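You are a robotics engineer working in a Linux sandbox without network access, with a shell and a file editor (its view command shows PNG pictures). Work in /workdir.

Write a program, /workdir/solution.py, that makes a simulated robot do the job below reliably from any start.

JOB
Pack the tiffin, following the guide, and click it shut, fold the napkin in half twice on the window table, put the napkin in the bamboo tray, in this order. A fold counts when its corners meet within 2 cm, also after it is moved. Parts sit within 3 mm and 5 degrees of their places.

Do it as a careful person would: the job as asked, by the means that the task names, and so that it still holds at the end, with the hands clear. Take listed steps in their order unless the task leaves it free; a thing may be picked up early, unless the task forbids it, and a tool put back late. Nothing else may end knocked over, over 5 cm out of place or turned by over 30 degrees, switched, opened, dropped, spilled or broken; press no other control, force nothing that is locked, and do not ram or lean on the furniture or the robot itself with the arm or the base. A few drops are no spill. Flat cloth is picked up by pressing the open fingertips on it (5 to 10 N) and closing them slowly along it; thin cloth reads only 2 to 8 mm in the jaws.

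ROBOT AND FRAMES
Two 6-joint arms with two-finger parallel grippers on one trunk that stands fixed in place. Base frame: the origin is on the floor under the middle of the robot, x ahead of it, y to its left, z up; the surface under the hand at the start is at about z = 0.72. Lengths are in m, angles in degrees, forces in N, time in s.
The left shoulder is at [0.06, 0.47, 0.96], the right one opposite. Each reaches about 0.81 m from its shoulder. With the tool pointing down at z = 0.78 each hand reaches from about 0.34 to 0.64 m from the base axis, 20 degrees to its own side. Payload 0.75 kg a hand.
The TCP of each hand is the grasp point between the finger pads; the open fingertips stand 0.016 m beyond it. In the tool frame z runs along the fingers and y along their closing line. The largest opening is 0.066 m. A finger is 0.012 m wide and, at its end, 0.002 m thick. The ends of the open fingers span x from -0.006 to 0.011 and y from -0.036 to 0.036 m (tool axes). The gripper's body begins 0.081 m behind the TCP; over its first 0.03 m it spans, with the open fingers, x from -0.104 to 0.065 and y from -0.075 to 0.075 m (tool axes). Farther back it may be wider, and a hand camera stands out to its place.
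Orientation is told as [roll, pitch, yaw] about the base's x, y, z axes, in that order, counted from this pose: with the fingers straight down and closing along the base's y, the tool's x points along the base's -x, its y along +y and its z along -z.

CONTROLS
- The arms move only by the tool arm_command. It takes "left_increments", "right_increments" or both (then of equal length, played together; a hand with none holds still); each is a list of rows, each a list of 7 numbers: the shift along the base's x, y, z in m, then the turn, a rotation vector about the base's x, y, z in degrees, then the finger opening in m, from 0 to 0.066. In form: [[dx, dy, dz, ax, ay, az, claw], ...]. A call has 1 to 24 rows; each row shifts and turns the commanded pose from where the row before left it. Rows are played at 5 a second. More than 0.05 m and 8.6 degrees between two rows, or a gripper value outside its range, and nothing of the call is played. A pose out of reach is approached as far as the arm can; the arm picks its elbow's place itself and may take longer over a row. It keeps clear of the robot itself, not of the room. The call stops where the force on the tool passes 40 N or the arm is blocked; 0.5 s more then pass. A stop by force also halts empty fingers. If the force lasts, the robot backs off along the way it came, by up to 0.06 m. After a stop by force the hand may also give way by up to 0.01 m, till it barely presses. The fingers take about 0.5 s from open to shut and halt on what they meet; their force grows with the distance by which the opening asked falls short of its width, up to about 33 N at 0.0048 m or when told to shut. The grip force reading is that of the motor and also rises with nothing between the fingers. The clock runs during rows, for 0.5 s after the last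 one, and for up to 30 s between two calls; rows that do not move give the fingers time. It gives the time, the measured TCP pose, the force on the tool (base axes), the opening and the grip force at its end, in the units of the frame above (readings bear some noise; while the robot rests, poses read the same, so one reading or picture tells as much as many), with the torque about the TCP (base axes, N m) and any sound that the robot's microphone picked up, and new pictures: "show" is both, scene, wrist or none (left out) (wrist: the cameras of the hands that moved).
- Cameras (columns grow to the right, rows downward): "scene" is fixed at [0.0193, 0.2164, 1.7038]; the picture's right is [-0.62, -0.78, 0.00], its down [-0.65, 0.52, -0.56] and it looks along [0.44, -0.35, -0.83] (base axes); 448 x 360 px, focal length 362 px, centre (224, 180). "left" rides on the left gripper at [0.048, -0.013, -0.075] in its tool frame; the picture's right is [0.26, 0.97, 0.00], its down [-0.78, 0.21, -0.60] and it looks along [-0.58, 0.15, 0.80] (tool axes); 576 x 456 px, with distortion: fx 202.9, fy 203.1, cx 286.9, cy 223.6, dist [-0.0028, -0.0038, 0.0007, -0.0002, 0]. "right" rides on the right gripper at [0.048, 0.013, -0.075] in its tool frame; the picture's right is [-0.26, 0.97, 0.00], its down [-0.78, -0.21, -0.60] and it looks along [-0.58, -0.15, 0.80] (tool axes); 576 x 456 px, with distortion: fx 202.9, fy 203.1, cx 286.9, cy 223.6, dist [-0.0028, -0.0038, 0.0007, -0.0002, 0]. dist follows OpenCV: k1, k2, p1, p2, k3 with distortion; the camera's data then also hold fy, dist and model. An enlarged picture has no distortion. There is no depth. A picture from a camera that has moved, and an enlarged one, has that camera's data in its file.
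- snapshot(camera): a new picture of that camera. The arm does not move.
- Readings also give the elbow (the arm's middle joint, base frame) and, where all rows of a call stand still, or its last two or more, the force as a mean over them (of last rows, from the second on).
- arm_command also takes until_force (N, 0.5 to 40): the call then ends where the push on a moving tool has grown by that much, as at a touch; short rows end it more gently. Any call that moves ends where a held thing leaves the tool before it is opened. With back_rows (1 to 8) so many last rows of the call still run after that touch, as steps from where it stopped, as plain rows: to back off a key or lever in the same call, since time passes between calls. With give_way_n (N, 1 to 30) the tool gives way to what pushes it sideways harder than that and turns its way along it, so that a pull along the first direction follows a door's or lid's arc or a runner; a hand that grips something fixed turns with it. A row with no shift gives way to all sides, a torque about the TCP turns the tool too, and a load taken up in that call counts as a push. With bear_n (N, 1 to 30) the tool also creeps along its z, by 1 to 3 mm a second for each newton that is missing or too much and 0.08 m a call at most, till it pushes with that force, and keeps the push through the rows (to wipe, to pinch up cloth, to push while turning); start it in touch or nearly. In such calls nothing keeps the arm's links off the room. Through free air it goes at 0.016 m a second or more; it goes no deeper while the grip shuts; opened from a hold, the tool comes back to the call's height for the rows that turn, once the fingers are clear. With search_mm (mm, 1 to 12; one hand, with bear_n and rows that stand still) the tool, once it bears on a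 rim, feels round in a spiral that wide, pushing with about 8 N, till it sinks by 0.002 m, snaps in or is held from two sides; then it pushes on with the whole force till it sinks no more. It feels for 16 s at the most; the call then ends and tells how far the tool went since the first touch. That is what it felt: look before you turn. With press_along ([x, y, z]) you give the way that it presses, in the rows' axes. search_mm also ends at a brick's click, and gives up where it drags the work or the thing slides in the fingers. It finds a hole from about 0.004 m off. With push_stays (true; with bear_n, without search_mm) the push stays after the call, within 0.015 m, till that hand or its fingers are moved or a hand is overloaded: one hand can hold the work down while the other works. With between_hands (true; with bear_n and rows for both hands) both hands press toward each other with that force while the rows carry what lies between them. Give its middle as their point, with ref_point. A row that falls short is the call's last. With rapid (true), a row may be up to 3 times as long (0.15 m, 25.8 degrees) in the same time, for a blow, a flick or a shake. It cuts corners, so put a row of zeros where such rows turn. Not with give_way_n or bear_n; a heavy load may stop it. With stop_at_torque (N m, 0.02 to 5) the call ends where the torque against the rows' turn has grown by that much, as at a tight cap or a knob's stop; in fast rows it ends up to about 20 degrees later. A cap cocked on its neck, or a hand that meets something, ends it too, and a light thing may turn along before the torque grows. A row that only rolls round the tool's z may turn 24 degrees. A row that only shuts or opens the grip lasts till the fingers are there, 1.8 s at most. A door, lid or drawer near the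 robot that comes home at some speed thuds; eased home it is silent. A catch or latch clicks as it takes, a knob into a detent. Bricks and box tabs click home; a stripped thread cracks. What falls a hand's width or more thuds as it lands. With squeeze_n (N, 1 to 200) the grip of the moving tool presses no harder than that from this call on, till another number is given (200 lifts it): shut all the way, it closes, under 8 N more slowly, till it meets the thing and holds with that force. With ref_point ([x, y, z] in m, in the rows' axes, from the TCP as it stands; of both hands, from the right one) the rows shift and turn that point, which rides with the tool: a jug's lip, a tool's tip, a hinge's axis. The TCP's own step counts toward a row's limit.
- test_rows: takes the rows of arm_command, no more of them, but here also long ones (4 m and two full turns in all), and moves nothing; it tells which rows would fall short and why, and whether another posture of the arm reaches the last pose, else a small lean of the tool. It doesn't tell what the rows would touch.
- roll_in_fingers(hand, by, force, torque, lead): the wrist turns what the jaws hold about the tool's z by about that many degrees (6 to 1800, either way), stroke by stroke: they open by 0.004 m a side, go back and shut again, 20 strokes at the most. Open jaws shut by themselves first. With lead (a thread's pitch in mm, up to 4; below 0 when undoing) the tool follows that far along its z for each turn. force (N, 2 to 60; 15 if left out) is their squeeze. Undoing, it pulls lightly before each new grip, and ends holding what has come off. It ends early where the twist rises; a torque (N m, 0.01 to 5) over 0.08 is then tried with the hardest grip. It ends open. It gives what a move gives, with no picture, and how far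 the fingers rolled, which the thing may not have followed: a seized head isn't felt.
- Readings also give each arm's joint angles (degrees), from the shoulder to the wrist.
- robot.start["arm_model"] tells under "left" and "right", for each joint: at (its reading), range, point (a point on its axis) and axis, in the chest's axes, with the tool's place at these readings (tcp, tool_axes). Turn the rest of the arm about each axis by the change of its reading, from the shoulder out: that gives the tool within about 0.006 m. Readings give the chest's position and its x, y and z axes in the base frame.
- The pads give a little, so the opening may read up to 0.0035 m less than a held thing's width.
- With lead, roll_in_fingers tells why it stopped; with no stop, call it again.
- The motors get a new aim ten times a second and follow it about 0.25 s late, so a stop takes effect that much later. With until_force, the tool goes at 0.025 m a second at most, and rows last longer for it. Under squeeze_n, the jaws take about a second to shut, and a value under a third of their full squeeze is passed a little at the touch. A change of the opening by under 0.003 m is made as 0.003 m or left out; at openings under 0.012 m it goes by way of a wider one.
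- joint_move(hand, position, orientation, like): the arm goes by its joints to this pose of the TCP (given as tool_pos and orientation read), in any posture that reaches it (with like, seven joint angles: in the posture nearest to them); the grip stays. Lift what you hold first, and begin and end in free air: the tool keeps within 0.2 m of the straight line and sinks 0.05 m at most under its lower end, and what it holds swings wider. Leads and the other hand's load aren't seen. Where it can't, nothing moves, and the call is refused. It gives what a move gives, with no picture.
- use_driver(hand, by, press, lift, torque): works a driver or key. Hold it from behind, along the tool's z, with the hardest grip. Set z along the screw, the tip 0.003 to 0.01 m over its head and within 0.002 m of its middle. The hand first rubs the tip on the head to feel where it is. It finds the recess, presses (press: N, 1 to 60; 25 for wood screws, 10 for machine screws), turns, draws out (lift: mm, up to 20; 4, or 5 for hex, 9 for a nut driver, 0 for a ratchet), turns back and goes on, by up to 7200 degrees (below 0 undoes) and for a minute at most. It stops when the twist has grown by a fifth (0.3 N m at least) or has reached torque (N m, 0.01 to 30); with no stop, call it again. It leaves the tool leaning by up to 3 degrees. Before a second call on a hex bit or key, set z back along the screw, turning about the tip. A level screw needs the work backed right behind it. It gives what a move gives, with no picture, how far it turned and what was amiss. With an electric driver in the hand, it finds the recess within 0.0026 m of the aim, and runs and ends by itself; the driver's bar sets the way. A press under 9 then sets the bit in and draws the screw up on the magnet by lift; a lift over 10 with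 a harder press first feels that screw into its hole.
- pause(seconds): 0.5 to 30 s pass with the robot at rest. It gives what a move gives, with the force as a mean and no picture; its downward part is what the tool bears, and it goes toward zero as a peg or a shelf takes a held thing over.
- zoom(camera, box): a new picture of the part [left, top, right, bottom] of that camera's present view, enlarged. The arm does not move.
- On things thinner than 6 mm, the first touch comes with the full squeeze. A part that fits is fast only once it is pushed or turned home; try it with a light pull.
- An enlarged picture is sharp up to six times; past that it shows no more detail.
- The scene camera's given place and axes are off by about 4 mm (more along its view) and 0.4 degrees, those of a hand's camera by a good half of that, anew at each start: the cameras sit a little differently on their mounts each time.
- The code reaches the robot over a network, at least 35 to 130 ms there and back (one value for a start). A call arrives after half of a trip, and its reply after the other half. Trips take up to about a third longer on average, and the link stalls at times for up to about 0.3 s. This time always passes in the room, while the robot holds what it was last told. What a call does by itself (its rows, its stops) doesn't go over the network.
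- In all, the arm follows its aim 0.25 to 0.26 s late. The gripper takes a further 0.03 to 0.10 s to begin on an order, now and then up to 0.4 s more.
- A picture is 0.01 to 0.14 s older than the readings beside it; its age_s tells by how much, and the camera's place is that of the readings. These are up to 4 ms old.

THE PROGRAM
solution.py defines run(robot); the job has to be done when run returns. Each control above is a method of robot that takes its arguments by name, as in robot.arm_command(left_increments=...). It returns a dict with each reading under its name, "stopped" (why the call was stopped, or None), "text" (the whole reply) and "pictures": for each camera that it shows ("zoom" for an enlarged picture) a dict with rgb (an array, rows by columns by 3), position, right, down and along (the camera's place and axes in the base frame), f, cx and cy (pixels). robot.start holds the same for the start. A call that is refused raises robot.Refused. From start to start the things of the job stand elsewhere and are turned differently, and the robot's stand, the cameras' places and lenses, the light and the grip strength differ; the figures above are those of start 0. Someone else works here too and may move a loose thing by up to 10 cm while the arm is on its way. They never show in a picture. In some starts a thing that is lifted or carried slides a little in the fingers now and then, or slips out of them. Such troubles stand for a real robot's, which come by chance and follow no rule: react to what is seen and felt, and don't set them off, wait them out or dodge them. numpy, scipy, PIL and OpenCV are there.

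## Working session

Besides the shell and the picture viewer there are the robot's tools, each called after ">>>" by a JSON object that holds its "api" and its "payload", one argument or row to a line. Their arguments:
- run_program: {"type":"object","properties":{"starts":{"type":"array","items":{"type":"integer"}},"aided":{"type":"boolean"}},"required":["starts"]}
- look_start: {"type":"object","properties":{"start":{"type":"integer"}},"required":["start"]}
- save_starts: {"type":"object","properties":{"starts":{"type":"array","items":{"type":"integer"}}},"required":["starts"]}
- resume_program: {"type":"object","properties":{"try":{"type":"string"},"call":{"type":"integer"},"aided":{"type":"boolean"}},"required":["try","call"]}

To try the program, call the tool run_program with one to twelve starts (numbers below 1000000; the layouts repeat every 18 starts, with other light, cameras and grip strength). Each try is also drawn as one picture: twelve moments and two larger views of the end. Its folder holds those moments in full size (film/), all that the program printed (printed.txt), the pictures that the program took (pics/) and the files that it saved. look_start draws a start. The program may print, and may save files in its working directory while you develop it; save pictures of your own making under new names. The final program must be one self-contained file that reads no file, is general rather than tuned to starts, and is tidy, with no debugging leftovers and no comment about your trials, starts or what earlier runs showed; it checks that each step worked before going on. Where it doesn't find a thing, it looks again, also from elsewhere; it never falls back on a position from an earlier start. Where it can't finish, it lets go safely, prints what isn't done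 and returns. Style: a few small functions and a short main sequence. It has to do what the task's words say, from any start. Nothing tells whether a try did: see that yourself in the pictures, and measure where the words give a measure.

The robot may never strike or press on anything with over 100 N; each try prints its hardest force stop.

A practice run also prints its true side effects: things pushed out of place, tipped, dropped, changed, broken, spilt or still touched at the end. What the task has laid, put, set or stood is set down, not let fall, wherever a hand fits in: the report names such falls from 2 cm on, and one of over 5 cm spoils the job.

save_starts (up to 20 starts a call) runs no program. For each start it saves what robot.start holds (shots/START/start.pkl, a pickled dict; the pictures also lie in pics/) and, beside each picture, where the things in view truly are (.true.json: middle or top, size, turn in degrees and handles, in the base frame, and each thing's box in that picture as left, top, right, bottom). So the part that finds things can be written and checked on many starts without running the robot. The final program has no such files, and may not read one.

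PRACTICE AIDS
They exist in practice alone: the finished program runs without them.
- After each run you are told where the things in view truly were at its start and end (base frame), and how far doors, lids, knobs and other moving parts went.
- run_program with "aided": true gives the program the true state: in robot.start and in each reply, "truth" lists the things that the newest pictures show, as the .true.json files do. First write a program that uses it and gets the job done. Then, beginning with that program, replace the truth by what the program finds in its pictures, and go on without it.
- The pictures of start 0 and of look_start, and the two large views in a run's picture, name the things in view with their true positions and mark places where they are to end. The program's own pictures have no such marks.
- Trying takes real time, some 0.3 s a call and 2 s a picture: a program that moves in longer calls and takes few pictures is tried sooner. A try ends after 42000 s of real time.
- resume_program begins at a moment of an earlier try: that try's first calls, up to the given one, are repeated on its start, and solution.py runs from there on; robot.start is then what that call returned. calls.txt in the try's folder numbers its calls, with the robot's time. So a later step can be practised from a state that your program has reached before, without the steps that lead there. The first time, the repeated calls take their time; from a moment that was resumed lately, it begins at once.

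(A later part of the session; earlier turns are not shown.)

```bash
cd /workdir; cat src/10_head.py src/20_arm.py; cat t_common.py t_naph.py t16.py
```

```text
"""Pack the tiffin, fold the napkin twice and lay it in the bamboo tray."""
import re
from collections import namedtuple
from itertools import product

import cv2
import numpy as np
from scipy.ndimage import map_coordinates
from scipy.optimize import least_squares
from scipy.spatial import cKDTree
from scipy.spatial.transform import Rotation

TABLE_Z, BOARD_Z, TRAY_FLOOR = 0.720, 0.729, 0.733
BOARD_HALF = np.array([0.165, 0.300])
OPEN = 0.066
TIP = np.array([0.004, 0.0, 0.016])            # the fingertips' middle, in tool axes
UP = np.array([0.0, 0.0, 1.0])
DOWN_POSE = np.diag([-1.0, 1.0, -1.0])


class Trouble(Exception):
    """A step that cannot be finished."""


class Mishap(Trouble):
    """Something went wrong, and the step may be tried again."""


# ---------------------------------------------------------------- geometry

def turn(vector):
    return Rotation.from_rotvec(vector).as_matrix()


def turn_between(a, b):
    """The rotation vector, in base axes, that takes orientation a to b."""
    return Rotation.from_matrix(b @ a.T).as_rotvec()


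def heading(angle):
    return np.array([np.cos(angle), np.sin(angle), 0.0])


def bearing(vector):
    return np.arctan2(vector[1], vector[0])


def wrap(angle, period=2 * np.pi):
    return (angle + period / 2) % period - period / 2


def unit(v):
    return v / np.linalg.norm(v, axis=-1, keepdims=True)


def limited(vector, most):
    return vector * most / max(most, np.linalg.norm(vector))


def at(point, z):
    return np.array([point[0], point[1], z])


def gap(a, b):
    """The distance between two points on the plan."""
    return float(np.hypot(a[0] - b[0], a[1] - b[1]))


def leaning(lean, toward):
    """The turn that swings a hand's fingertips by an angle toward a bearing."""
    return turn(lean * np.cross(heading(toward), UP))


def hand_pose(yaw, lean=0.0, toward=0.0):
    """Fingers down, turned by yaw, and then leant."""
    return leaning(lean, toward) @ turn(yaw * UP) @ DOWN_POSE


def tip_pose(tip, rot):
    """The pose of the TCP that puts the fingertips at tip."""
    return tip - rot @ TIP, rot

# ---------------------------------------------------------------- arms

class Arm:
    """One arm. Poses are true ones: the readings corrected by the calibrated joint offsets."""
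    JOINTS = [0, 1, 3, 4, 5, 6]
    FRICTION = np.radians([0.27, 0.60, 0.42, 0.12, 0.18, 0.22])   # command lead that starts a joint

    def __init__(self, robot, side):
        self.robot, self.side = robot, side
        model, chest = robot.start["arm_model"][side], np.array(robot.start["chest position"])
        self.zero = np.radians(model["at"])[self.JOINTS]
        self.limits = np.radians(model["range"])[self.JOINTS]
        self.points = np.array(model["point"])[self.JOINTS] + chest
        self.axes = unit(np.array(model["axis"])[self.JOINTS])
        self.tcp = np.array(model["tcp"]) + chest
        self.tool = Rotation.from_matrix(np.transpose(model["tool_axes"])).as_matrix()
        self.shoulder = self.points[1]
        self.offsets, self.mount, self.lead = np.zeros(6), np.zeros(6), np.zeros(6)
        self.opening = OPEN
        self.read(robot.start)

    def forward(self, q):
        """Tool position, orientation and Jacobian at joint angles q."""
        rot, shift, axes, points = np.eye(3), np.zeros(3), [], []
        for axis, point, step in zip(self.axes, self.points, turn(self.axes * (q - self.zero)[:, None])):
            axes.append(rot @ axis)
            points.append(rot @ point + shift)
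            shift, rot = rot @ (point - step @ point) + shift, rot @ step
        pos = rot @ self.tcp + shift
        return pos, rot @ self.tool, np.hstack([np.cross(axes, pos - points), axes]).T

    def inverse(self, pos, rot, q):
        for _ in range(30):
            p, r, jac = self.forward(q)
            error = np.r_[pos - p, turn_between(r, rot)]
            if np.abs(error).max() < 2e-5:
                return q
            step = np.linalg.solve(jac.T @ jac + 1e-5 * np.eye(6), jac.T @ error)
            q = q + step / max(1.0, np.abs(step).max() / 0.4)
        return None

    def read(self, reply):
        self.reply = reply
        rot = Rotation.from_euler("xyz", reply[f"{self.side}_orientation"], degrees=True).as_matrix()
        q = np.radians(reply[f"{self.side}_joint angles"])[self.JOINTS]
        pos, model_rot, jac = self.forward(q)
        error = np.r_[reply[f"{self.side}_tool_pos"] - pos, turn_between(model_rot, rot @ DOWN_POSE)]
        weight = np.array([1, 1, 1, 0.1, 0.1, 0.1])
        self.q = q + np.linalg.lstsq(np.vstack([jac * weight[:, None], 0.1 * np.eye(6)]),
                                     np.r_[error * weight, np.zeros(6)], rcond=None)[0]
        self.width, self.squeeze = reply[f"{self.side}_width"], reply[f"{self.side}_grip_force"]
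        self.force = np.array(reply[f"{self.side}_ft_force"])

    @property
    def pos(self):
        return self.forward(self.q + self.offsets)[0]

    @property
    def rot(self):
        return self.forward(self.q + self.offsets)[1]

    @property
    def tip(self):
        """The middle between the fingertips."""
        return self.pos + self.rot @ TIP

    def trace(self, poses, q=None):
        """Joint readings along a list of poses, or None if the arm cannot follow them."""
        path = [(self.q if q is None else q) + self.offsets]
        for pos, rot in poses:
            path.append(self.inverse(pos, rot, path[-1]))
            if path[-1] is None or (np.abs(path[-1] - self.offsets - self.limits.T) < 0.005).any():
                return None
        return np.array(path[1:]) - self.offsets

    def line(self, pos, rot, step=0.03):
        """Poses on the straight way from here to a pose; the wrist rolls the way that its range allows."""
        p, r = self.pos, self.rot
        goal = self.posture(pos, rot)
        roll = 0.0 if goal is None else (goal - self.q - self.offsets)[5] * (self.axes[5] @ self.tool[:, 2])
        spin = turn_between(r @ turn(roll * UP), rot)
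        angle = np.linalg.norm(spin + roll * r[:, 2]) if abs(roll) < 0.3 else np.linalg.norm(spin) + abs(roll)
        count = int(max(np.linalg.norm(pos - p) / step, angle / np.radians(7))) + 1
        return [(p + (pos - p) * k, turn(spin * k) @ r @ turn(roll * k * UP)) for k in np.arange(1, count + 1) / count]

    def posture(self, pos, rot, margin=0.03):
        """The joint angles, elbow up and wrist bent, that reach a pose with this much to spare; or None."""
        q = np.array([0.0, 0.3, 1.5, 0.0, 1.2, 0.0])
        q[0] = self.axes[0, 2] * bearing(pos - 0.2 * rot[:, 2] - self.shoulder)
        _, near, jac = self.forward(q)
        q[5] = turn_between(near, rot) @ jac[3:, 5]
        q = self.inverse(pos, rot, q)
        if q is None:
            return None
        q[5] = wrap(q[5])
        inside = (np.abs(q - self.offsets - self.limits.mean(1)) < np.ptp(self.limits, axis=1) / 2 - margin).all()
        return q if inside and q[4] > 0.15 else None

    def reaching(self, tip, rot, toward=None):
        """The pose with the fingertips at tip, leant from rot toward a bearing no more than the reach asks."""
        toward = bearing(tip - self.shoulder) if toward is None else toward
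        for lean in np.arange(0, 1.0, 0.04):
            pose = tip_pose(tip, leaning(lean, toward) @ rot)
            q = self.posture(*pose, margin=0.1)
            if q is not None and q[2] > 0.7:
                return pose
        return tip_pose(tip, rot)

    def rows(self, path):
        """Increments along a joint path, each joint led by its friction; and the last aim."""
        last, rows = self.q, []
        pos, rot, _ = self.forward(last + self.lead)
        for q in path:
            self.lead = np.clip(self.lead + 8 * (q - last), -self.FRICTION, self.FRICTION)
            p, r, _ = self.forward(q + self.lead)
            shift, spin = limited(p - pos, 0.049), limited(turn_between(rot, r), 0.148)
            rows.append([*shift, *np.degrees(spin), self.opening])
            last, pos, rot = q, pos + shift, turn(spin) @ rot
        return rows, last + self.lead

    def follow(self, poses, **options):
        return follow({self: poses}, **options)

    def move(self, pos, rot=None, step=0.03, within=None, **options):
        """Go straight to a pose; with `within`, correct until the TCP is that near."""
        rot = self.rot if rot is None else rot
        self.follow(self.line(pos, rot, step), **options)
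        for _ in range(6 if within else 0):
            if np.linalg.norm(self.pos - pos) < within:
                break
            self.follow(self.line(pos, rot, step))
        return self.reply

    def grip(self, opening, rows=1, **options):
        """Take the fingers to an opening in so many rows."""
        start, self.opening = min(self.width, OPEN), opening
        return play({self: [[0] * 6 + [w] for w in np.linspace(start, opening, rows + 1)[1:]]}, **options)


def play(rows, **options):
    """Play the rows of one arm, or of both at once; "short" tells after which row an arm fell short."""
    arms = list(rows)
    for first in range(0, len(rows[arms[0]]), 24):
        increments = {f"{arm.side}_increments": rows[arm][first:first + 24] for arm in arms}
        reply = arms[0].robot.arm_command(**increments, **options)
        short = re.search(r"out of reach.*?row (\d+)", reply["text"])
        reply["short"] = short and first + int(short[1])
        if reply["stopped"] or short:
            break
    for arm in arms:
        arm.read(reply)
    return reply


def follow(poses, **options):
    """Take one arm, or both in step, through closely spaced poses."""
    plans = {}
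    for arm, way in poses.items():
        path = arm.trace(way)
        if path is None:
            raise Mishap(f"the {arm.side} arm cannot reach {np.round(way[-1][0], 3)}")
        plans[arm] = arm.rows(path)
    reply = play({arm: rows for arm, (rows, _) in plans.items()}, **options)
    for arm, (_, aim) in plans.items():
        arm.lead = np.clip(aim - arm.q, -1.3 * arm.FRICTION, 1.3 * arm.FRICTION) * (not reply["stopped"] and not reply["short"])
    if reply["stopped"]:
        raise Mishap(reply["stopped"])
    if reply["short"] and len(poses) > 1 and any(np.linalg.norm(arm.pos - way[reply["short"] - 1][0]) > 0.015 for arm, way in poses.items()):
        raise Mishap("the hands cannot keep in step")
    if reply["short"] and reply["short"] < len(way):
        return follow({arm: way[reply["short"]:] for arm, way in poses.items()}, **options)
    return reply


def sweep(ways, step=0.02):
    """Take one arm, or both in step, through poses that may lie far apart."""
    last, poses = [(arm.pos, arm.rot) for arm in ways], {arm: [] for arm in ways}
    for goals in zip(*ways.values()):
        legs = [(pos, rot, goal[0] - pos, turn_between(rot, goal[1])) for (pos, rot), goal in zip(last, goals)]
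        count = 1 + int(max(max(np.linalg.norm(shift) / step, np.linalg.norm(spin) / 0.11) for *_, shift, spin in legs))
        for arm, (pos, rot, shift, spin) in zip(ways, legs):
            poses[arm] += [(pos + shift * k, turn(spin * k) @ rot) for k in np.arange(1, count + 1) / count]
        last = goals
    return follow(poses)


def settle(goals, within=0.002):
    """Bring one hand, or both, to rest at poses."""
    for _ in range(5):
        sweep({arm: [goal] for arm, goal in goals.items()})
        if all(np.linalg.norm(arm.pos - pos) < within for arm, (pos, _) in goals.items()):
            break

import pickle, os
np.set_printoptions(suppress=True,precision=3,linewidth=200)
NAME={'laddoo sweet':'laddoo','roti roll':'roti','red tiffin tin':'red tin','green tiffin tin':'green tin','yellow rice tin':'yellow tin','tiffin lid':'lid','bamboo tray':'tray'}
D=np.radians
class Dev:
    def __init__(s,robot,state=None):
        s.robot=robot; s.T=[]; s.log=[]; s.last=''
        if hasattr(robot,'arm_command'):
            inner=robot.arm_command
            def logged(**o):
                r=inner(**o); odd=[l for l in r['text'].split('\n') if l.strip() and not l.startswith(('left_','right_','chest','t:','heard: snap','left joints allow','right joints allow','stops so far'))]
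                if odd and odd[0][:25]!=s.last: print('  !! t=%.1f'%r['t'],[l[:110] for l in odd])
                s.last=odd[0][:25] if odd else s.last
                return r
            robot.arm_command=logged
        if state:
            st=pickle.load(open(state,'rb')); now=robot.start; robot.start=dict(now,arm_model=st['model']); s.T=st['T']; s.board=st['board']
        s.R,s.L=Arm(robot,'right'),Arm(robot,'left'); s.note(robot.start)
        if state: s.R.offsets,s.R.mount=st['R']; s.L.offsets,s.L.mount=st['L']; s.R.opening=st.get('opening',OPEN)
    def note(s,r):
        new=r.get('truth',[]); s.T=[o for o in s.T if o['name'] not in [n['name'] for n in new]]+new
    def look(s,arm=None,tag=''):
        arm=arm or s.R; r=s.robot.snapshot(camera=arm.side); s.note(r); s.log.append(dict(tag=tag,side=arm.side,q=arm.q.copy(),width=arm.width,pic=r['pictures'][arm.side],truth=r.get('truth'))); return View(r['pictures'][arm.side],arm)
    def scene(s,P=None,half=0.1):
        if P is None: r=s.robot.snapshot(camera='scene')
        else:
            s.sv=v=View(s.robot.snapshot(camera='scene')['pictures']['scene']) if not hasattr(s,'sv') else s.sv; u=v.project(np.array(P)); h=half*v.f/np.linalg.norm(v.pos-P)
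            r=s.robot.zoom(camera='scene',box=[max(0,u[0]-h*1.25),max(0,u[1]-h),min(448,u[0]+h*1.25),min(360,u[1]+h)])
        s.note(r); return r
    def true(s,name): return [o for o in s.T if name in (NAME.get(o['name']),o['name']) and o['name']!='tray']
    def show(s,name): print('   truth',name,[(o['centre'],o.get('yaw'),o.get('tilt')) for o in s.true(name)])
    def thing(s,o):
        tb=s.true('blue board')[0]; k=NAME[o['name']]
        p=on_board(s.board,(at(o['centre'],0)-at(tb['centre'],0))@turn(D(tb['yaw']+90)*UP)); p[2]=o['foot_top_z'][0]+SHAPES[k].height
        return Thing(k,p,D(o['yaw']+90))
    def calib(s):
        R=s.R; b=find_board(View(s.robot.start['pictures']['scene'])); V=[]
        for dx,dy,z,yaw,lean,w in [(0.02,0.17,0.98,0,-15,.066),(0.02,-0.12,0.98,0,-15,.04),(-0.03,-0.12,0.92,-70,0,.066),(-0.03,-0.02,0.92,-100,0,.04),(-0.05,0.05,0.92,80,0,.066),(0.02,0.2,0.9,20,0,.04)]:
            R.opening=w; R.move(at(b[:2]+[dx,dy],z),hand_pose(D(yaw),D(lean),D(yaw))); V.append(s.look(tag='survey'))
        s.board,n,e=calibrate(V,b); s.V=V; print('calib',n,round(e,2))
    def st(s,tag='',arm=None):
        A=arm or s.R; r=A.reply; print(tag,'pos',(A.pos*1e3).round(1),'tilt',np.degrees(A.rot[:2,2]).round(1),'F',A.force,'w',A.width,'gf',r[A.side+'_grip_force'],r['stopped'],[l for l in r['text'].split('\n') if not l.startswith(('left','right','chest','t:'))])
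    def save(s):
        pickle.dump(dict(model=s.robot.start['arm_model'],T=s.T,board=s.board if hasattr(s,'board') else None,R=(s.R.offsets,s.R.mount),L=(s.L.offsets,s.L.mount),log=s.log,opening=s.R.opening),open('state.pkl','wb'))
def corners(d):
    return np.array(d.true('napkin')[0]['own_corners'])
def nap(d,tag=''):
    if not d.true('napkin'): return
    o=d.true('napkin')[0]; print('   nap',tag,(np.array(o['own_corners'])*1e3).round().astype(int).tolist(),o['top_z'],o['lies_open'])
def calibL(d):
    L,R=d.L,d.R; V=list(d.V)
    for x,y,z,yaw in [(0.36,0.0,0.9,-90),(0.36,0.04,0.92,40)]:
        R.move(*R.reaching(np.array([x,y,z]),hand_pose(D(yaw)))); V.append(d.look(R,tag='right'))
    R.move(np.array([.3,-.42,.95]),hand_pose(0))
    for x,y,z,yaw,lean,w in [(0.36,0.02,0.96,-90,0,.066),(0.45,0.06,0.9,-120,0,.04),(0.33,-0.06,0.92,-50,15,.066),(0.33,0.08,0.95,0,0,.04),(0.38,0.12,0.86,70,0,.066)]:
        L.opening=w; L.move(np.array([x,y,z]),hand_pose(D(yaw),D(lean),D(yaw))); V.append(d.look(L,tag='left'))
    d.board,n,e=calibrate(V,d.board); print('calibL',n,round(e,2))
def mine(d,p):
    tb=d.true('blue board')[0]; p=np.array(p,float)
    return on_board(d.board,(p-at(tb['centre'],0))@turn(D(tb['yaw']+90)*UP))

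def P(x,y,z): return np.array([x,y,z],float)
X,Y=P(1,0,0),P(0,1,0)
def shot(d,tag,pic=True):
    if pic: d.scene(P(.38,-.05,.75),.25)
    nap(d,tag); print('     L',(d.L.tip*1e3).round(),d.L.width,'R',(d.R.tip*1e3).round(),d.R.width,d.L.reply['stopped'] or d.R.reply['stopped'] or '')
def hook(d):
    def look(arm):
        v=d.look(arm); nap(d); return v
    globals()['look']=look
DRY=bool(os.environ.get('DRY'))
def napkin_hooks(d):
    L,R=d.L,d.R; d.n=0; d.ims=[]; m=lambda v:str((np.array(v)*1e3).round().astype(int).tolist()).replace(' ',''); d.stage=1; p=lambda *a:print(*a,end=' ')
    def pic(tag,q=P(.39,-.05,.76),h=.2):
        add(d.scene(q,h)['pictures']['zoom']['rgb'])
    def add(im):
        d.ims.append(cv2.resize(im[...,::-1].clip(0,255).astype(np.uint8),(280,224))); n=(len(d.ims)+4)//5
        cv2.imwrite('m.png',np.vstack([np.hstack((d.ims+[d.ims[0]*0]*5)[5*i:5*i+5]) for i in range(n)]))
    def dbg(tag,*a):
        if DRY and os.environ.get('V') and tag in('shut','hang','down','edge'): print(tag,*['%s %s q%s z%s'%(A.side[0],m(A.tip),np.degrees(A.q).round().astype(int),A.rot[:,2].round(2)) for A in (L,R)])
        if DRY or tag in('above',): return
        if tag=='survey': return p('box',m(a[0].middle[:2]),m(a[0].sides),round(np.degrees(a[0].angle)))
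        if tag=='slid': return p('rest',m(a[0][:2]))
        if tag=='hover': return np.linalg.norm(list(a[0].values()))>.008 and p('hov',m([v[:2] for v in a[0].values()]))
        if tag=='edge': return p('edge',m(a[2].axes@a[0]),m(a[2].axes@a[1]))
        if tag=='see':
            v=d.look(R if a[0] in('right','press','keel') else L,a[0]); a[0] in('ruck','rise','press') or add(v.rgb[90:290,170:420]); c=corners(d); y=unit(at(R.rot[:,1],0))
            if a[0]=='press': d.c0=c
            if a[0] in('press','ruck','rise','left'): return
            return p(a[0],m(np.abs((d.c0-R.tip)@y)-np.abs((c-R.tip)@y)))
        if tag=='closed': return p('up%.0f'%(a[0]*1e3))
        if tag=='pressed': return p(''.join('%s%+.0f'%(A.side[0],v*1e3) for A,v in a[0].items()))
        if tag=='shut': return p('w',*['%.1f'%(A.width*1e3) for A in a[0]])
        if tag=='lifted':
            for A in a[0]: d.look(A,tag)
            return p('w',*['%.1f'%(A.width*1e3) for A in a[0]])
        pic(tag,at(R.tip,.75)+.02*Y if d.stage>1 else P(.39,0,.75),.14 if d.stage>1 else .18)
        c=corners(d); B=np.array([heading(a[0]),heading(a[0]+np.pi/2),UP]); k=[2] if tag=='hang' else [0,1]
        if tag=='down': return
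        if d.stage==1: p(tag,m([(B@(c[1]-c[2]))[k],(B@(c[0]-c[3]))[k]]))
        else: p(tag,m(((c-c.mean(0))@B.T*[-1,1,1])[[2,1,0,3]].T[[0,1,2] if tag=='hang' else [0,1]]))
        if tag=='left': print('MAX%d %d'%(d.stage,round(1e3*max(np.linalg.norm(u-q) for u in c for q in c if d.stage>1 or np.linalg.norm(u-q)<.1))),'t=%.0f'%max(R.reply['t'],L.reply['t'])); d.stage+=1
    globals().update(DEBUG=dbg,nap=lambda *a:None); d.pic=pic
    if DRY:
        y=float(os.environ.get('YAW',0)); bx=lambda p,s,a:Box(p,np.array(s),a,turn(a*UP).T[:2]); d.boxes=[bx(P(*eval(os.environ.get('AT','.4,.07')),.72),(.26,.26),y),bx(FIRST_END-.058*heading(FIRST_WAY),(.13,.26),FIRST_WAY+y/3),bx(P(.39,.05,.72),(.13,.13),FIRST_WAY)]
        class Fake:
            def __init__(s,*a): pass
            def box(s,n): return d.boxes[0]
            def recentre(s,b): d.boxes=[k for k in d.boxes if k is not b]; return b.middle
        globals().update(Cloth=Fake,stripes=lambda *a:0)
def park(A): A.move(*A.reaching(P(.33,np.sign(A.shoulder[1])*.3,.95),hand_pose(np.sign(A.shoulder[1])*.5)))
def napkin_steps(d,steps):
    L,R=d.L,d.R; edge=d.board[0]-.22; napkin_hooks(d); d.stage=steps[0]; tray=d.thing(d.true('bamboo tray')[0]); reds=(1,-1)
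    if 1 in steps:
        box,view=survey(L,P(edge+.2,.1,TABLE_Z)); print('ph',[round(1e3*stripes(view,box.middle,a,.1)) for a in box.axes],end=' ')
        for _ in range(3):
            if line_ends(L,R,box): break
            mid=P(max(.39,edge+.16),.08,TABLE_Z); slide_napkin(L,box.middle,mid-box.middle); box,_=survey(L,mid)
        first_fold(L,R,box,reds[0]); park(L)
    if 2 in steps:
        box,_=survey(R,FIRST_END-.06*heading(FIRST_WAY),FIRST_WAY); second_fold(L,R,box,-reds[1]); park(L)
    if 3 in steps:
        box,_=survey(R,SECOND_END-.06*heading(SECOND_WAY),FIRST_WAY); put_napkin(R,box,d.thing(d.true('bamboo tray')[0]))
        if not DRY: print('in tray',((corners(d).mean(0)-d.true('bamboo tray')[0]['centre'])*1e3).round())
VAR=[(.046,.03,.018),(.04,0,.018),(.066,.026,.02)]
def run(robot):
    k=int(open('/workdir/k.txt').read() or 0); DRY or open('/workdir/k.txt','w').write(str(k+1)); V=VAR[k%len(VAR)]; print(V,end=' '); globals().update(KEEL=V)
    d=Dev(robot); L,R=d.L,d.R; hook(d)
    try:
        L.move(P(.3,.3,.95)); d.calib(); b=d.board.copy(); calibL(d); napkin_steps(d,(1,2,3))
    except Trouble as e:
        print("TROUBLE",e)
        if DRY: print(np.degrees(R.q),R.pos,np.degrees(L.q),L.pos); raise
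    finally: d.save()
```

```bash
cd /workdir; cat t35.py; echo ------; cat t41.py; echo -----; cat t39.py; echo; cat runs/091*/printed.txt | head -60; ls runs | tail -5; cat k.txt
```

```text
CASES={4:(P(.387,.030,TABLE_Z),-149),3:(P(.385,.037,TABLE_Z),-149),12:(P(.388,.038,TABLE_Z),-148)}
VAR=[(4,0,.05),(4,1,.05)]
def run(robot):
    k=int(open('/workdir/k.txt').read()); DRY or open('/workdir/k.txt','w').write(str(k+1)); S,O,I=VAR[k%len(VAR)]; print(VAR[k%len(VAR)],end=' ')
    d=Dev(robot,'/workdir/data/s67_%d.pkl'%S); L,R=d.L,d.R; napkin_hooks(d); d.stage=2; globals().update(MODE=O,RIN=I,JAM=.006)
    if DRY: R.move(*R.reaching(P(.38,0,.94),hand_pose(1.5))); L.move(P(.33,.3,.96),hand_pose(.5))
    an=D(CASES[S][1]); box=Box(CASES[S][0],np.array([.13,.26]),an,turn(an*UP).T[:2])
    second_fold(L,R,box,1)
    park(L); R.move(P(.33,-.4,.95),hand_pose(-1)); DRY or d.pic('end',P(.38,.06,.72),.12)
    d.save()
------
CASES={19:(P(.386,.033,TABLE_Z),-149),28:(P(.390,.036,TABLE_Z),-148),18:(P(.383,.031,TABLE_Z),-149)}
S=19; VAR=[(.046,20,0,4),(.046,9,0,4),(.046,9,2,4),(.046,9,-2,4),(.046,5,0,4),(.04,20,0,4),(.04,9,0,4),(.046,28,0,4),(.046,9,0,1),(.046,14,0,4),(.046,9,0,4)]
def run(robot):
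    d=Dev(robot,'/workdir/data/s89_%d.pkl'%S); L,R=d.L,d.R; m=lambda v:str((np.array(v)*1e3).round().astype(int).tolist()).replace(' ',''); globals().update(DEBUG=lambda t,*a:print(m(list(a[0].values())),end=' ') if t=='pressed' else None)
    if DRY: globals().update(stripes=lambda *a:0); Cloth.recentre=lambda s,b:b.middle; L.move(P(.33,.3,.96),hand_pose(.5))
    R.move(P(.33,-.3,.95)); an=D(CASES[S][1]); box=Box(CASES[S][0],np.array([.13,.26]),an,turn(an*UP).T[:2]); (inward,across),back=box.axes,box.angle+np.pi; red=across; ims=[]
    def meas(tag,c0=None):
        if DRY: return 0
        v=d.look(L); c=corners(d)
        if tag=='ruck': ims.append(cv2.resize(v.rgb[120:280,190:410,::-1].clip(0,255).astype(np.uint8),None,fx=1.1,fy=1.1)); cv2.imwrite('m.png',np.vstack([np.hstack((ims+[ims[0]*0]*12)[i:i+6]) for i in (0,6)]))
        if c0 is not None: print(tag,m((c-c0)@across*[1,-1,-1,1]),end=' ')
        return c
    L.opening=.046; pose=hover({L:L.reaching(box.middle-.045*inward,hand_pose(back,.27,an),an+np.pi/2)},box,red)[L]
    for w,f,t,n in VAR:
        print('\n',(w,f,t,n),end=' '); PRESS['bear_n']=9; L.opening=w; press_astride({L:pose},red); PRESS['bear_n']=f; spin=D(t)*inward
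        play({L:[[*np.cross(L.rot@TIP,spin),*np.degrees(spin),w]]+[[0]*6+[w]]*4},**PRESS); c0=meas(''); tip=L.tip; print('tilt %.1f'%np.degrees(L.rot[2,1]*np.sign(L.rot[:,1]@across)),end=' ')
        stroke({L:[*np.linspace(w,w-.016,n+1)[1:],w-.016]}); meas('ruck',c0); print('mv',m([(L.tip-tip)@across]),round(L.width*1e3),end=' ')
        stroke({L:[*np.linspace(w-.016,w+.003,5)[1:],w+.003]}); lift_off([L],.016); meas('back',c0)
-----
VAR=[(.046,.03,.015),(.04,0,.015),(.066,.026,.02)]
def run(robot):
    k=int(open('/workdir/k.txt').read()); DRY or open('/workdir/k.txt','w').write(str(k+1)); V=VAR[k%len(VAR)]; print(V,end=' ')
    d=Dev(robot,'/workdir/data/s87_4.pkl'); L,R=d.L,d.R; napkin_hooks(d); d.stage=3; globals().update(KEEL=V,JAM=.02)
    if DRY: L.move(P(.33,.3,.96),hand_pose(.5)); d.boxes=[Box(P(.385,.05,.72),np.array([.13,.13]),D(-149),turn(D(-149)*UP).T[:2])]
    box,_=survey(R,SECOND_END-.06*heading(SECOND_WAY),FIRST_WAY); put_napkin(R,box,d.thing(d.true('bamboo tray')[0]))
    R.move(P(.3,-.5,.98),hand_pose(-1)); DRY or d.pic('end',P(.36,-.26,.73),.12)
    d.save()


 (0.046, 20, 0, 4) [-6] [4] [-1] tilt 0.6 ruck [14,3,5,12] mv [3] 28 back [2,2,1,0] 
 (0.046, 9, 0, 4) [-5] [-1] tilt 0.3 ruck [9,9,9,9] mv [0] 29 back [-2,1,-1,-2] 
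 (0.046, 9, 2, 4) [-3] [-5] [-3] tilt 1.8 ruck [9,5,6,9] mv [-1] 28 back [-3,4,4,-4] 
 (0.046, 9, -2, 4) [-5] [-3] tilt -1.3 ruck [0,7,7,2] mv [1] 28 back [-4,0,0,-4] 
 (0.046, 5, 0, 4) [-6] [-1] tilt 0.2 ruck [9,10,11,9] mv [0] 29 back [-1,0,0,-2] 
 (0.04, 20, 0, 4) [-8] [-1] tilt 0.6 ruck [15,4,5,15] mv [4] 23 back [-1,2,2,0] 
 (0.04, 9, 0, 4) [-7] [-3] [-2] tilt 0.6 ruck [10,9,9,11] mv [1] 22 back [-1,1,1,-1] 
 (0.046, 28, 0, 4) [-12] [7] [-7] [-4] tilt 0.9   !! t=460.4 ['stopped in row 2 (left hand): the held thing left the tool; the commanded pose is now the measured one']
ruck [8,1,1,9] mv [3] 35 back [8,1,1,8] 
 (0.046, 9, 0, 1) [3] [9] [1] tilt 0.3 ruck [9,7,8,9] mv [0] 30 back [-3,-1,-1,-3] 
 (0.046, 14, 0, 4) [10] [7] [0] tilt 0.4 ruck [11,6,6,12] mv [1] 29 back [-1,-1,-1,0] 
 (0.046, 9, 0, 4) [10] [3] tilt 0.1 ruck [11,6,7,11] mv [1] 28 back [-1,-1,-1,-2] 089_start19
089_start23
089_start28
090_start19
091_start19
6
```

```bash
cd /workdir; cat > t42.py <<'E'
CASES={19:(P(.386,.033,TABLE_Z),-149),28:(P(.390,.036,TABLE_Z),-148),18:(P(.383,.031,TABLE_Z),-149)}
VAR=eval(open('/workdir/var.txt').read())
def second_fold(left, right, box, red, pre, wide, ruck, alone, rise):
    (inward, across), back = box.axes, box.angle + np.pi
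    right.opening, left.opening, red = 0.04, wide, red * across
    poses = {right: right.reaching(box.middle + RIN * inward, hand_pose(box.angle, RLEAN, back), back),
             left: left.reaching(box.middle - 0.045 * inward, hand_pose(back, 0.27, box.angle), box.angle + np.pi / 2)}
    aims=hover(poses, box, red)
    press_astride({left:aims[left]} if alone else aims, red)
    arms=[left] if alone else [right,left]
    play({arm: [levelling(arm)] + [[0] * 6 + [arm.opening]] * 4 for arm in arms}, **PRESS)
    DEBUG("see", "press")
    for _ in range(pre):
        w={arm:arm.opening for arm in arms}
        stroke({arm: [*w[arm] - np.linspace(0, .016, 5)[1:], w[arm]-.016] for arm in arms}); DEBUG("see","pre")
        stroke({arm: [*w[arm] - np.linspace(.016, 0, 5)[1:], w[arm]] for arm in arms}); DEBUG("see","back")
    stroke({arm: [*arm.opening - np.linspace(0, ruck, 5)[1:], arm.opening-ruck] for arm in arms})
    DEBUG("see", "g")
    if rise:
        lift_off([left], rise); left.grip(0.0, 3)
    else: pinch_layer([left], .006)
    DEBUG("see", "shutL"); DEBUG("shut", [left], [])
    if alone: press_astride({right:aims[right]}, red)
    pinch_layer([right], 0.006)
    DEBUG("see", "right")
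    DEBUG("shut", [left, right], [])
    half = at(left.tip - right.tip, 0) * 0.5
    drape({left: (half, poses[left][1]), right: (-half, poses[right][1])}, box.angle + np.pi / 2, SECOND_END, box.angle + np.pi / 2, SECOND_PATH)
    let_go(poses, box.angle + np.pi / 2)
    DEBUG("left", box.angle + np.pi / 2)
def run(robot):
    k=int(open('/workdir/k.txt').read()); DRY or open('/workdir/k.txt','w').write(str(k+1)); S,*V=VAR[k%len(VAR)]; print(S,V,end=' ')
    d=Dev(robot,'/workdir/data/s89_%d.pkl'%S); L,R=d.L,d.R; napkin_hooks(d); d.stage=2
    if DRY: R.move(*R.reaching(P(.38,0,.94),hand_pose(1.5))); L.move(P(.33,.3,.96),hand_pose(.5))
    an=D(CASES[S][1]); box=Box(CASES[S][0],np.array([.13,.26]),an,turn(an*UP).T[:2])
    second_fold(L,R,box,1,*V)
    park(L); R.move(P(.33,-.4,.95),hand_pose(-1)); DRY or d.pic('end',P(.38,.06,.72),.12)
    d.save()
E
python3 - <<'E'
import re
s=open('/workdir/t_naph.py').read()
s=s.replace("a[0] in('ruck','rise','press') or add(v.rgb[90:290,170:420]); c=corners(d); y=unit(at(R.rot[:,1],0))","a[0] in('ruck','rise','press','pre','back') or add(v.rgb[90:290,170:420]); c=corners(d); y=unit(at(L.rot[:,1] if d.stage==2 else R.rot[:,1],0)); R_=L if d.stage==2 else R")
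s=s.replace("return p(a[0],m(np.abs((d.c0-R.tip)@y)-np.abs((c-R.tip)@y)))","return p(a[0],m(np.abs((d.c0-R_.tip)@y)-np.abs((c-R_.tip)@y)))")
open('/workdir/t_naph.py','w').write(s)
E
echo "[(19,1,.046,.016,0,.004),(19,0,.046,.016,1,.004),(19,1,.046,.016,1,.004),(19,1,.04,.016,0,0)]" > var.txt; echo 0 > k.txt
cat t_common.py t_naph.py t42.py > t.py; ./build.sh t.py; DRY=1 python3 dry.py 1 2>&1 | tail -5
```

```text
19 [1, 0.046, 0.016, 0, 0.004] dry ok 59.00000000000001 27
```

>>> {"api": "resume_program", "payload": {
  "try": "089_start19",
  "call": 87,
  "aided": true
}}

```text
start 19: the program ran to its end; ended at 249 s after 78 calls; force stops 0; side effects: none; picture: runs/092_start19/film.png
truly, at the start (base frame, m): yellow rice tin middle [0.578, -0.411, 0.752], turned -90.0 degrees; roti roll middle [0.342, -0.412, 0.739], turned 0.0 degrees; roti roll middle [0.402, -0.412, 0.739], turned 0.0 degrees; roti roll middle [0.455, -0.423, 0.739], turned 15.0 degrees; laddoo sweet middle [0.549, -0.202, 0.747], turned -90.0 degrees; laddoo sweet middle [0.549, -0.277, 0.747], turned -90.0 degrees; laddoo sweet middle [0.625, -0.17, 0.747], turned -158.0 degrees; laddoo sweet middle [0.641, -0.254, 0.747], turned -134.0 degrees; red tiffin tin middle [0.383, -0.549, 0.752], turned -90.0 degrees; green tiffin tin middle [0.469, -0.675, 0.755], turned -90.0 degrees; tiffin lid middle [0.568, -0.562, 0.744], turned -90.0 degrees; napkin middle [0.452, 0.172, 0.72], its own corners [[0.339, 0.326, 0.721], [0.299, 0.069, 0.721], [0.558, 0.025, 0.721], [0.598, 0.282, 0.722]], 100% lying open; window table top [0.655, -0.4, 0.72], turned -90.0 degrees; tray top [0.415, -0.239, 0.733], turned -90.0 degrees; bamboo tray middle [0.415, -0.239,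 0.739], turned -90.0 degrees; blue board middle [0.483, -0.437, 0.724], turned -90.0 degrees
truly, at the end (base frame, m): yellow rice tin middle [0.578, -0.411, 0.752], turned -90.0 degrees; roti roll middle [0.342, -0.412, 0.739], turned 0.0 degrees; roti roll middle [0.402, -0.412, 0.739], turned 0.0 degrees; roti roll middle [0.455, -0.423, 0.739], turned 15.0 degrees; laddoo sweet middle [0.549, -0.202, 0.747], turned -90.0 degrees; laddoo sweet middle [0.549, -0.277, 0.747], turned -90.0 degrees; laddoo sweet middle [0.625, -0.17, 0.747], turned -158.0 degrees; laddoo sweet middle [0.641, -0.254, 0.747], turned -134.0 degrees; red tiffin tin middle [0.383, -0.549, 0.752], turned -90.0 degrees; green tiffin tin middle [0.469, -0.675, 0.755], turned -90.0 degrees; tiffin lid middle [0.568, -0.562, 0.744], turned -90.0 degrees; napkin middle [0.353, 0.032, 0.727], its own corners [[0.247, 0.096, 0.722], [0.283, 0.024, 0.721], [0.417, 0.114, 0.721], [0.415, 0.128, 0.725]], 38% lying open; window table top [0.655, -0.4, 0.72], turned -90.0 degrees; tray top [0.415, -0.239, 0.733], turned -90.0 degrees; blue board middle [0.483, -0.437, 0.724], turned -90.0 degrees; bamboo tray middle [0.415, -0.239, 0.739], turned -90.0 degrees
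19 [1, 0.046, 0.016, 0, 0.004] r+6l+3 r+0l-4 l+3 pre [8,2,8,9] back [3,-3,-1,3] g [9,0,7,9] shutL [12,9,19,17] w 8.4 w 4.4 right [12,9,18,16] w 8.4 4.4 w 8.4 1.7 hang [[-7,-30,23,13],[65,-92,-25,52],[24,-18,-17,10]] left [[-19,-27,53,-6],[78,-84,-77,83]] MAX2 171 t=236
```

>>> {"api": "resume_program", "payload": {
  "try": "089_start19",
  "call": 87,
  "aided": true
}}

```text
start 19: the program ran to its end; ended at 253 s after 79 calls; force stops 0; side effects: none; picture: runs/093_start19/film.png
truly, at the start (base frame, m): yellow rice tin middle [0.578, -0.411, 0.752], turned -90.0 degrees; roti roll middle [0.342, -0.412, 0.739], turned 0.0 degrees; roti roll middle [0.402, -0.412, 0.739], turned 0.0 degrees; roti roll middle [0.455, -0.423, 0.739], turned 15.0 degrees; laddoo sweet middle [0.549, -0.202, 0.747], turned -90.0 degrees; laddoo sweet middle [0.549, -0.277, 0.747], turned -90.0 degrees; laddoo sweet middle [0.625, -0.17, 0.747], turned -158.0 degrees; laddoo sweet middle [0.641, -0.254, 0.747], turned -134.0 degrees; red tiffin tin middle [0.383, -0.549, 0.752], turned -90.0 degrees; green tiffin tin middle [0.469, -0.675, 0.755], turned -90.0 degrees; tiffin lid middle [0.568, -0.562, 0.744], turned -90.0 degrees; napkin middle [0.452, 0.172, 0.72], its own corners [[0.339, 0.326, 0.721], [0.299, 0.069, 0.721], [0.558, 0.025, 0.721], [0.598, 0.282, 0.722]], 100% lying open; window table top [0.655, -0.4, 0.72], turned -90.0 degrees; tray top [0.415, -0.239, 0.733], turned -90.0 degrees; bamboo tray middle [0.415, -0.239, 0.739], turned -90.0 degrees; blue board middle [0.483, -0.437, 0.724], turned -90.0 degrees
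truly, at the end (base frame, m): yellow rice tin middle [0.578, -0.411, 0.752], turned -90.0 degrees; roti roll middle [0.342, -0.412, 0.739], turned 0.0 degrees; roti roll middle [0.402, -0.412, 0.739], turned 0.0 degrees; roti roll middle [0.455, -0.423, 0.739], turned 15.0 degrees; laddoo sweet middle [0.549, -0.202, 0.747], turned -90.0 degrees; laddoo sweet middle [0.549, -0.277, 0.747], turned -90.0 degrees; laddoo sweet middle [0.625, -0.17, 0.747], turned -158.0 degrees; laddoo sweet middle [0.641, -0.254, 0.747], turned -134.0 degrees; red tiffin tin middle [0.383, -0.549, 0.752], turned -90.0 degrees; green tiffin tin middle [0.469, -0.675, 0.755], turned -90.0 degrees; tiffin lid middle [0.568, -0.562, 0.744], turned -90.0 degrees; napkin middle [0.389, 0.046, 0.725], its own corners [[0.409, 0.135, 0.723], [0.404, 0.126, 0.722], [0.421, 0.124, 0.721], [0.409, 0.138, 0.725]], 27% lying open; window table top [0.655, -0.4, 0.72], turned -90.0 degrees; tray top [0.415, -0.239, 0.733], turned -90.0 degrees; blue board middle [0.483, -0.437, 0.724], turned -90.0 degrees; bamboo tray middle [0.415, -0.239, 0.739], turned -90.0 degrees
19 [0, 0.046, 0.016, 1, 0.004] l-4 l+1 g [9,7,8,9] shutL [18,14,13,18] w 2.3 r+4 r-2 w 3.2 right [14,9,8,15] w 2.3 3.2 w 2.3 2.7 hang [[-9,-3,5,7],[-3,-5,3,4],[2,-2,-3,2]] left [[-11,-1,5,7],[5,-8,1,2]] MAX2 19 t=241
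```

>>> {"api": "resume_program", "payload": {
  "try": "089_start19",
  "call": 87,
  "aided": true
}}

```text
start 19: the program ran to its end; ended at 249 s after 70 calls; force stops 0; side effects: none; picture: runs/094_start19/film.png
truly, at the start (base frame, m): yellow rice tin middle [0.578, -0.411, 0.752], turned -90.0 degrees; roti roll middle [0.342, -0.412, 0.739], turned 0.0 degrees; roti roll middle [0.402, -0.412, 0.739], turned 0.0 degrees; roti roll middle [0.455, -0.423, 0.739], turned 15.0 degrees; laddoo sweet middle [0.549, -0.202, 0.747], turned -90.0 degrees; laddoo sweet middle [0.549, -0.277, 0.747], turned -90.0 degrees; laddoo sweet middle [0.625, -0.17, 0.747], turned -158.0 degrees; laddoo sweet middle [0.641, -0.254, 0.747], turned -134.0 degrees; red tiffin tin middle [0.383, -0.549, 0.752], turned -90.0 degrees; green tiffin tin middle [0.469, -0.675, 0.755], turned -90.0 degrees; tiffin lid middle [0.568, -0.562, 0.744], turned -90.0 degrees; napkin middle [0.452, 0.172, 0.72], its own corners [[0.339, 0.326, 0.721], [0.299, 0.069, 0.721], [0.558, 0.025, 0.721], [0.598, 0.282, 0.722]], 100% lying open; window table top [0.655, -0.4, 0.72], turned -90.0 degrees; tray top [0.415, -0.239, 0.733], turned -90.0 degrees; bamboo tray middle [0.415, -0.239, 0.739], turned -90.0 degrees; blue board middle [0.483, -0.437, 0.724], turned -90.0 degrees
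truly, at the end (base frame, m): yellow rice tin middle [0.578, -0.411, 0.752], turned -90.0 degrees; roti roll middle [0.342, -0.412, 0.739], turned 0.0 degrees; roti roll middle [0.402, -0.412, 0.739], turned 0.0 degrees; roti roll middle [0.455, -0.423, 0.739], turned 15.0 degrees; laddoo sweet middle [0.549, -0.202, 0.747], turned -90.0 degrees; laddoo sweet middle [0.549, -0.277, 0.747], turned -90.0 degrees; laddoo sweet middle [0.625, -0.17, 0.747], turned -158.0 degrees; laddoo sweet middle [0.641, -0.254, 0.747], turned -134.0 degrees; red tiffin tin middle [0.383, -0.549, 0.752], turned -90.0 degrees; green tiffin tin middle [0.469, -0.675, 0.755], turned -90.0 degrees; tiffin lid middle [0.568, -0.562, 0.744], turned -90.0 degrees; napkin middle [0.388, 0.039, 0.727], its own corners [[0.41, 0.139, 0.722], [0.389, 0.112, 0.72], [0.4, 0.107, 0.721], [0.403, 0.136, 0.723]], 29% lying open; window table top [0.655, -0.4, 0.72], turned -90.0 degrees; tray top [0.415, -0.239, 0.733], turned -90.0 degrees; blue board middle [0.483, -0.437, 0.724], turned -90.0 degrees; bamboo tray middle [0.415, -0.239, 0.739], turned -90.0 degrees
19 [1, 0.046, 0.016, 1, 0.004] l-4 l-0 pre [10,7,8,10] back [1,0,0,1] g [10,7,8,8] shutL [12,16,15,12] w 2.5 r+0 w 1.7 right [10,13,13,10] w 2.5 1.7 w 2.5 1.7 hang [[-24,-19,22,21],[-3,-4,7,0],[2,0,-1,1]] left [[-14,-4,8,9],[-9,-16,16,9]] MAX2 34 t=237
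```

>>> {"api": "resume_program", "payload": {
  "try": "089_start19",
  "call": 87,
  "aided": true
}}

```text
start 19: the program ran to its end; ended at 256 s after 76 calls; force stops 0; side effects: none; picture: runs/095_start19/film.png
truly, at the start (base frame, m): yellow rice tin middle [0.578, -0.411, 0.752], turned -90.0 degrees; roti roll middle [0.342, -0.412, 0.739], turned 0.0 degrees; roti roll middle [0.402, -0.412, 0.739], turned 0.0 degrees; roti roll middle [0.455, -0.423, 0.739], turned 15.0 degrees; laddoo sweet middle [0.549, -0.202, 0.747], turned -90.0 degrees; laddoo sweet middle [0.549, -0.277, 0.747], turned -90.0 degrees; laddoo sweet middle [0.625, -0.17, 0.747], turned -158.0 degrees; laddoo sweet middle [0.641, -0.254, 0.747], turned -134.0 degrees; red tiffin tin middle [0.383, -0.549, 0.752], turned -90.0 degrees; green tiffin tin middle [0.469, -0.675, 0.755], turned -90.0 degrees; tiffin lid middle [0.568, -0.562, 0.744], turned -90.0 degrees; napkin middle [0.452, 0.172, 0.72], its own corners [[0.339, 0.326, 0.721], [0.299, 0.069, 0.721], [0.558, 0.025, 0.721], [0.598, 0.282, 0.722]], 100% lying open; window table top [0.655, -0.4, 0.72], turned -90.0 degrees; tray top [0.415, -0.239, 0.733], turned -90.0 degrees; bamboo tray middle [0.415, -0.239, 0.739], turned -90.0 degrees; blue board middle [0.483, -0.437, 0.724], turned -90.0 degrees
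truly, at the end (base frame, m): yellow rice tin middle [0.578, -0.411, 0.752], turned -90.0 degrees; roti roll middle [0.342, -0.412, 0.739], turned 0.0 degrees; roti roll middle [0.402, -0.412, 0.739], turned 0.0 degrees; roti roll middle [0.455, -0.423, 0.739], turned 15.0 degrees; laddoo sweet middle [0.549, -0.202, 0.747], turned -90.0 degrees; laddoo sweet middle [0.549, -0.277, 0.747], turned -90.0 degrees; laddoo sweet middle [0.625, -0.17, 0.747], turned -158.0 degrees; laddoo sweet middle [0.641, -0.254, 0.747], turned -134.0 degrees; red tiffin tin middle [0.383, -0.549, 0.752], turned -90.0 degrees; green tiffin tin middle [0.469, -0.675, 0.755], turned -90.0 degrees; tiffin lid middle [0.568, -0.562, 0.744], turned -90.0 degrees; napkin middle [0.395, 0.042, 0.725], its own corners [[0.434, 0.136, 0.722], [0.406, 0.112, 0.721], [0.432, 0.107, 0.721], [0.432, 0.131, 0.724]], 29% lying open; window table top [0.655, -0.4, 0.72], turned -90.0 degrees; tray top [0.415, -0.239, 0.733], turned -90.0 degrees; blue board middle [0.483, -0.437, 0.724], turned -90.0 degrees; bamboo tray middle [0.415, -0.239, 0.739], turned -90.0 degrees
19 [1, 0.04, 0.016, 0, 0] r+3l-1 r-5 r+3 pre [10,9,10,10] back [2,0,2,2] g [11,8,9,11] w 2.5 shutL [17,13,29,23] w 2.5 w 7.2 w 8.0 w 1.7 right [18,13,27,22] w 2.5 1.7 w 2.3 1.7 hang [[-11,-9,5,14],[4,-16,7,5],[10,-6,-7,4]] left [[-16,2,8,5],[-2,-22,14,10]] MAX2 37 t=244
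```

```bash
cd /workdir
python3 cm.py 093_start19 | tail -30; tail -32 runs/093_start19/calls.txt | cut -c1-170; cat runs/088*/printed.txt; cp runs/093_start19/state.pkl data/s93_19.pkl; cat dry.py
```

```text
093_start19 130rpress 144lg 146lshutL 150rright 151llifted 153rlifted
135 204.2 s arm_command
136 205.0 s arm_command
137 205.8 s arm_command
138 206.8 s arm_command
139 207.6 s arm_command
140 208.4 s arm_command
141 209.2 s arm_command
142 211.6 s arm_command
143 212.8 s arm_command
144 212.8 s snapshot
145 221.0 s arm_command
146 221.1 s snapshot
147 222.1 s arm_command
148 222.9 s arm_command
149 223.7 s arm_command
150 223.7 s snapshot
151 223.8 s snapshot
152 228.5 s arm_command
153 228.6 s snapshot
154 228.7 s zoom
155 234.2 s arm_command
156 235.0 s arm_command
157 235.8 s arm_command
158 236.6 s arm_command
159 236.6 s zoom
160 238.3 s arm_command
161 240.9 s arm_command
162 241.0 s zoom
163 244.0 s arm_command
164 249.4 s arm_command
165 252.9 s arm_command
166 253.0 s zoom
(0.046, 0.03, 0.015) box [396,52] [136,136] -150 hov [[-6,0]] keel [0,2,2,-4] w 3.3 down [[-1,4,6,-10],[0,-10,-2,11]] left [[-6,3,6,-4],[1,-9,-2,11]] MAX3 21 t=263
"""kinematic dry run: python3 dry.py start [state.pkl]  (runs solution.py against a perfect arm, blank pictures)"""
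import sys,pickle,copy,numpy as np,runpy,os,json
from scipy.spatial.transform import Rotation as Rot
G=runpy.run_path('solution.py'); Arm=G['Arm']
class Robot:
    Refused=Exception
    def __init__(s,start,state=None):
        s.start=pickle.load(open(f'/workdir/shots/{start%18}/start.pkl','rb')); s.t=0; s.calls=0
        s.start['truth']=json.load(open(f'/workdir/shots/{start%18}/pics/000_scene.true.json'))['things']
        if state:
            st=pickle.load(open(state,'rb')); s.start['arm_model']=st['model']; s.start.pop('truth')
        s.A={k:Arm(s,k) for k in('left','right')}
        if state:
            for e in st['log']: s.A[e['side']].q=e['q']
        s.cmd={k:a.forward(a.q)[:2] for k,a in s.A.items()}; s.w={k:.066 for k in s.A}; s.start.update(s.reply())
    def reply(s):
        r=dict(stopped=None,text='',t=s.t,pictures=dict(s.start['pictures']))
        for k,a in s.A.items():
            p,R,_=a.forward(a.q); q=np.zeros(7); q[a.JOINTS]=np.degrees(a.q)
            r.update({k+'_tool_pos':p,k+'_orientation':Rot.from_matrix(R@G['DOWN_POSE']).as_euler('xyz',degrees=True),k+'_joint angles':q,k+'_width':max(s.w[k],.002),k+'_ft_force':[0,0,0],k+'_ft_torque':[0,0,0],k+'_grip_force':0})
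        return r
    def arm_command(s,**o):
        s.calls+=1; n=0
        for k,a in s.A.items():
            rows=o.get(k+'_increments',[]); assert len(rows)<=24; n=max(n,len(rows))
            for row in rows:
                assert np.linalg.norm(row[:3])<=.05 and np.linalg.norm(row[3:6])<=8.6 and 0<=row[6]<=.066,row
                p,R=s.cmd[k]; s.cmd[k]=(p+row[:3],Rot.from_rotvec(row[3:6],degrees=True).as_matrix()@R); s.w[k]=row[6]
                q=a.inverse(*s.cmd[k],a.q)
                if q is not None: a.q=a.q+np.sign(q-a.q)*np.maximum(np.abs(q-a.q)-a.FRICTION,0)
        s.t+=n*.2+.6; return s.reply()
    def snapshot(s,camera): return s.reply()
    def zoom(s,camera,box): return s.reply()
r=Robot(int(sys.argv[1]),sys.argv[2] if len(sys.argv)>2 else None); os.makedirs('/tmp/dry',exist_ok=True); os.chdir('/tmp/dry')
G['run'](r); print('dry ok',r.t,r.calls)
```

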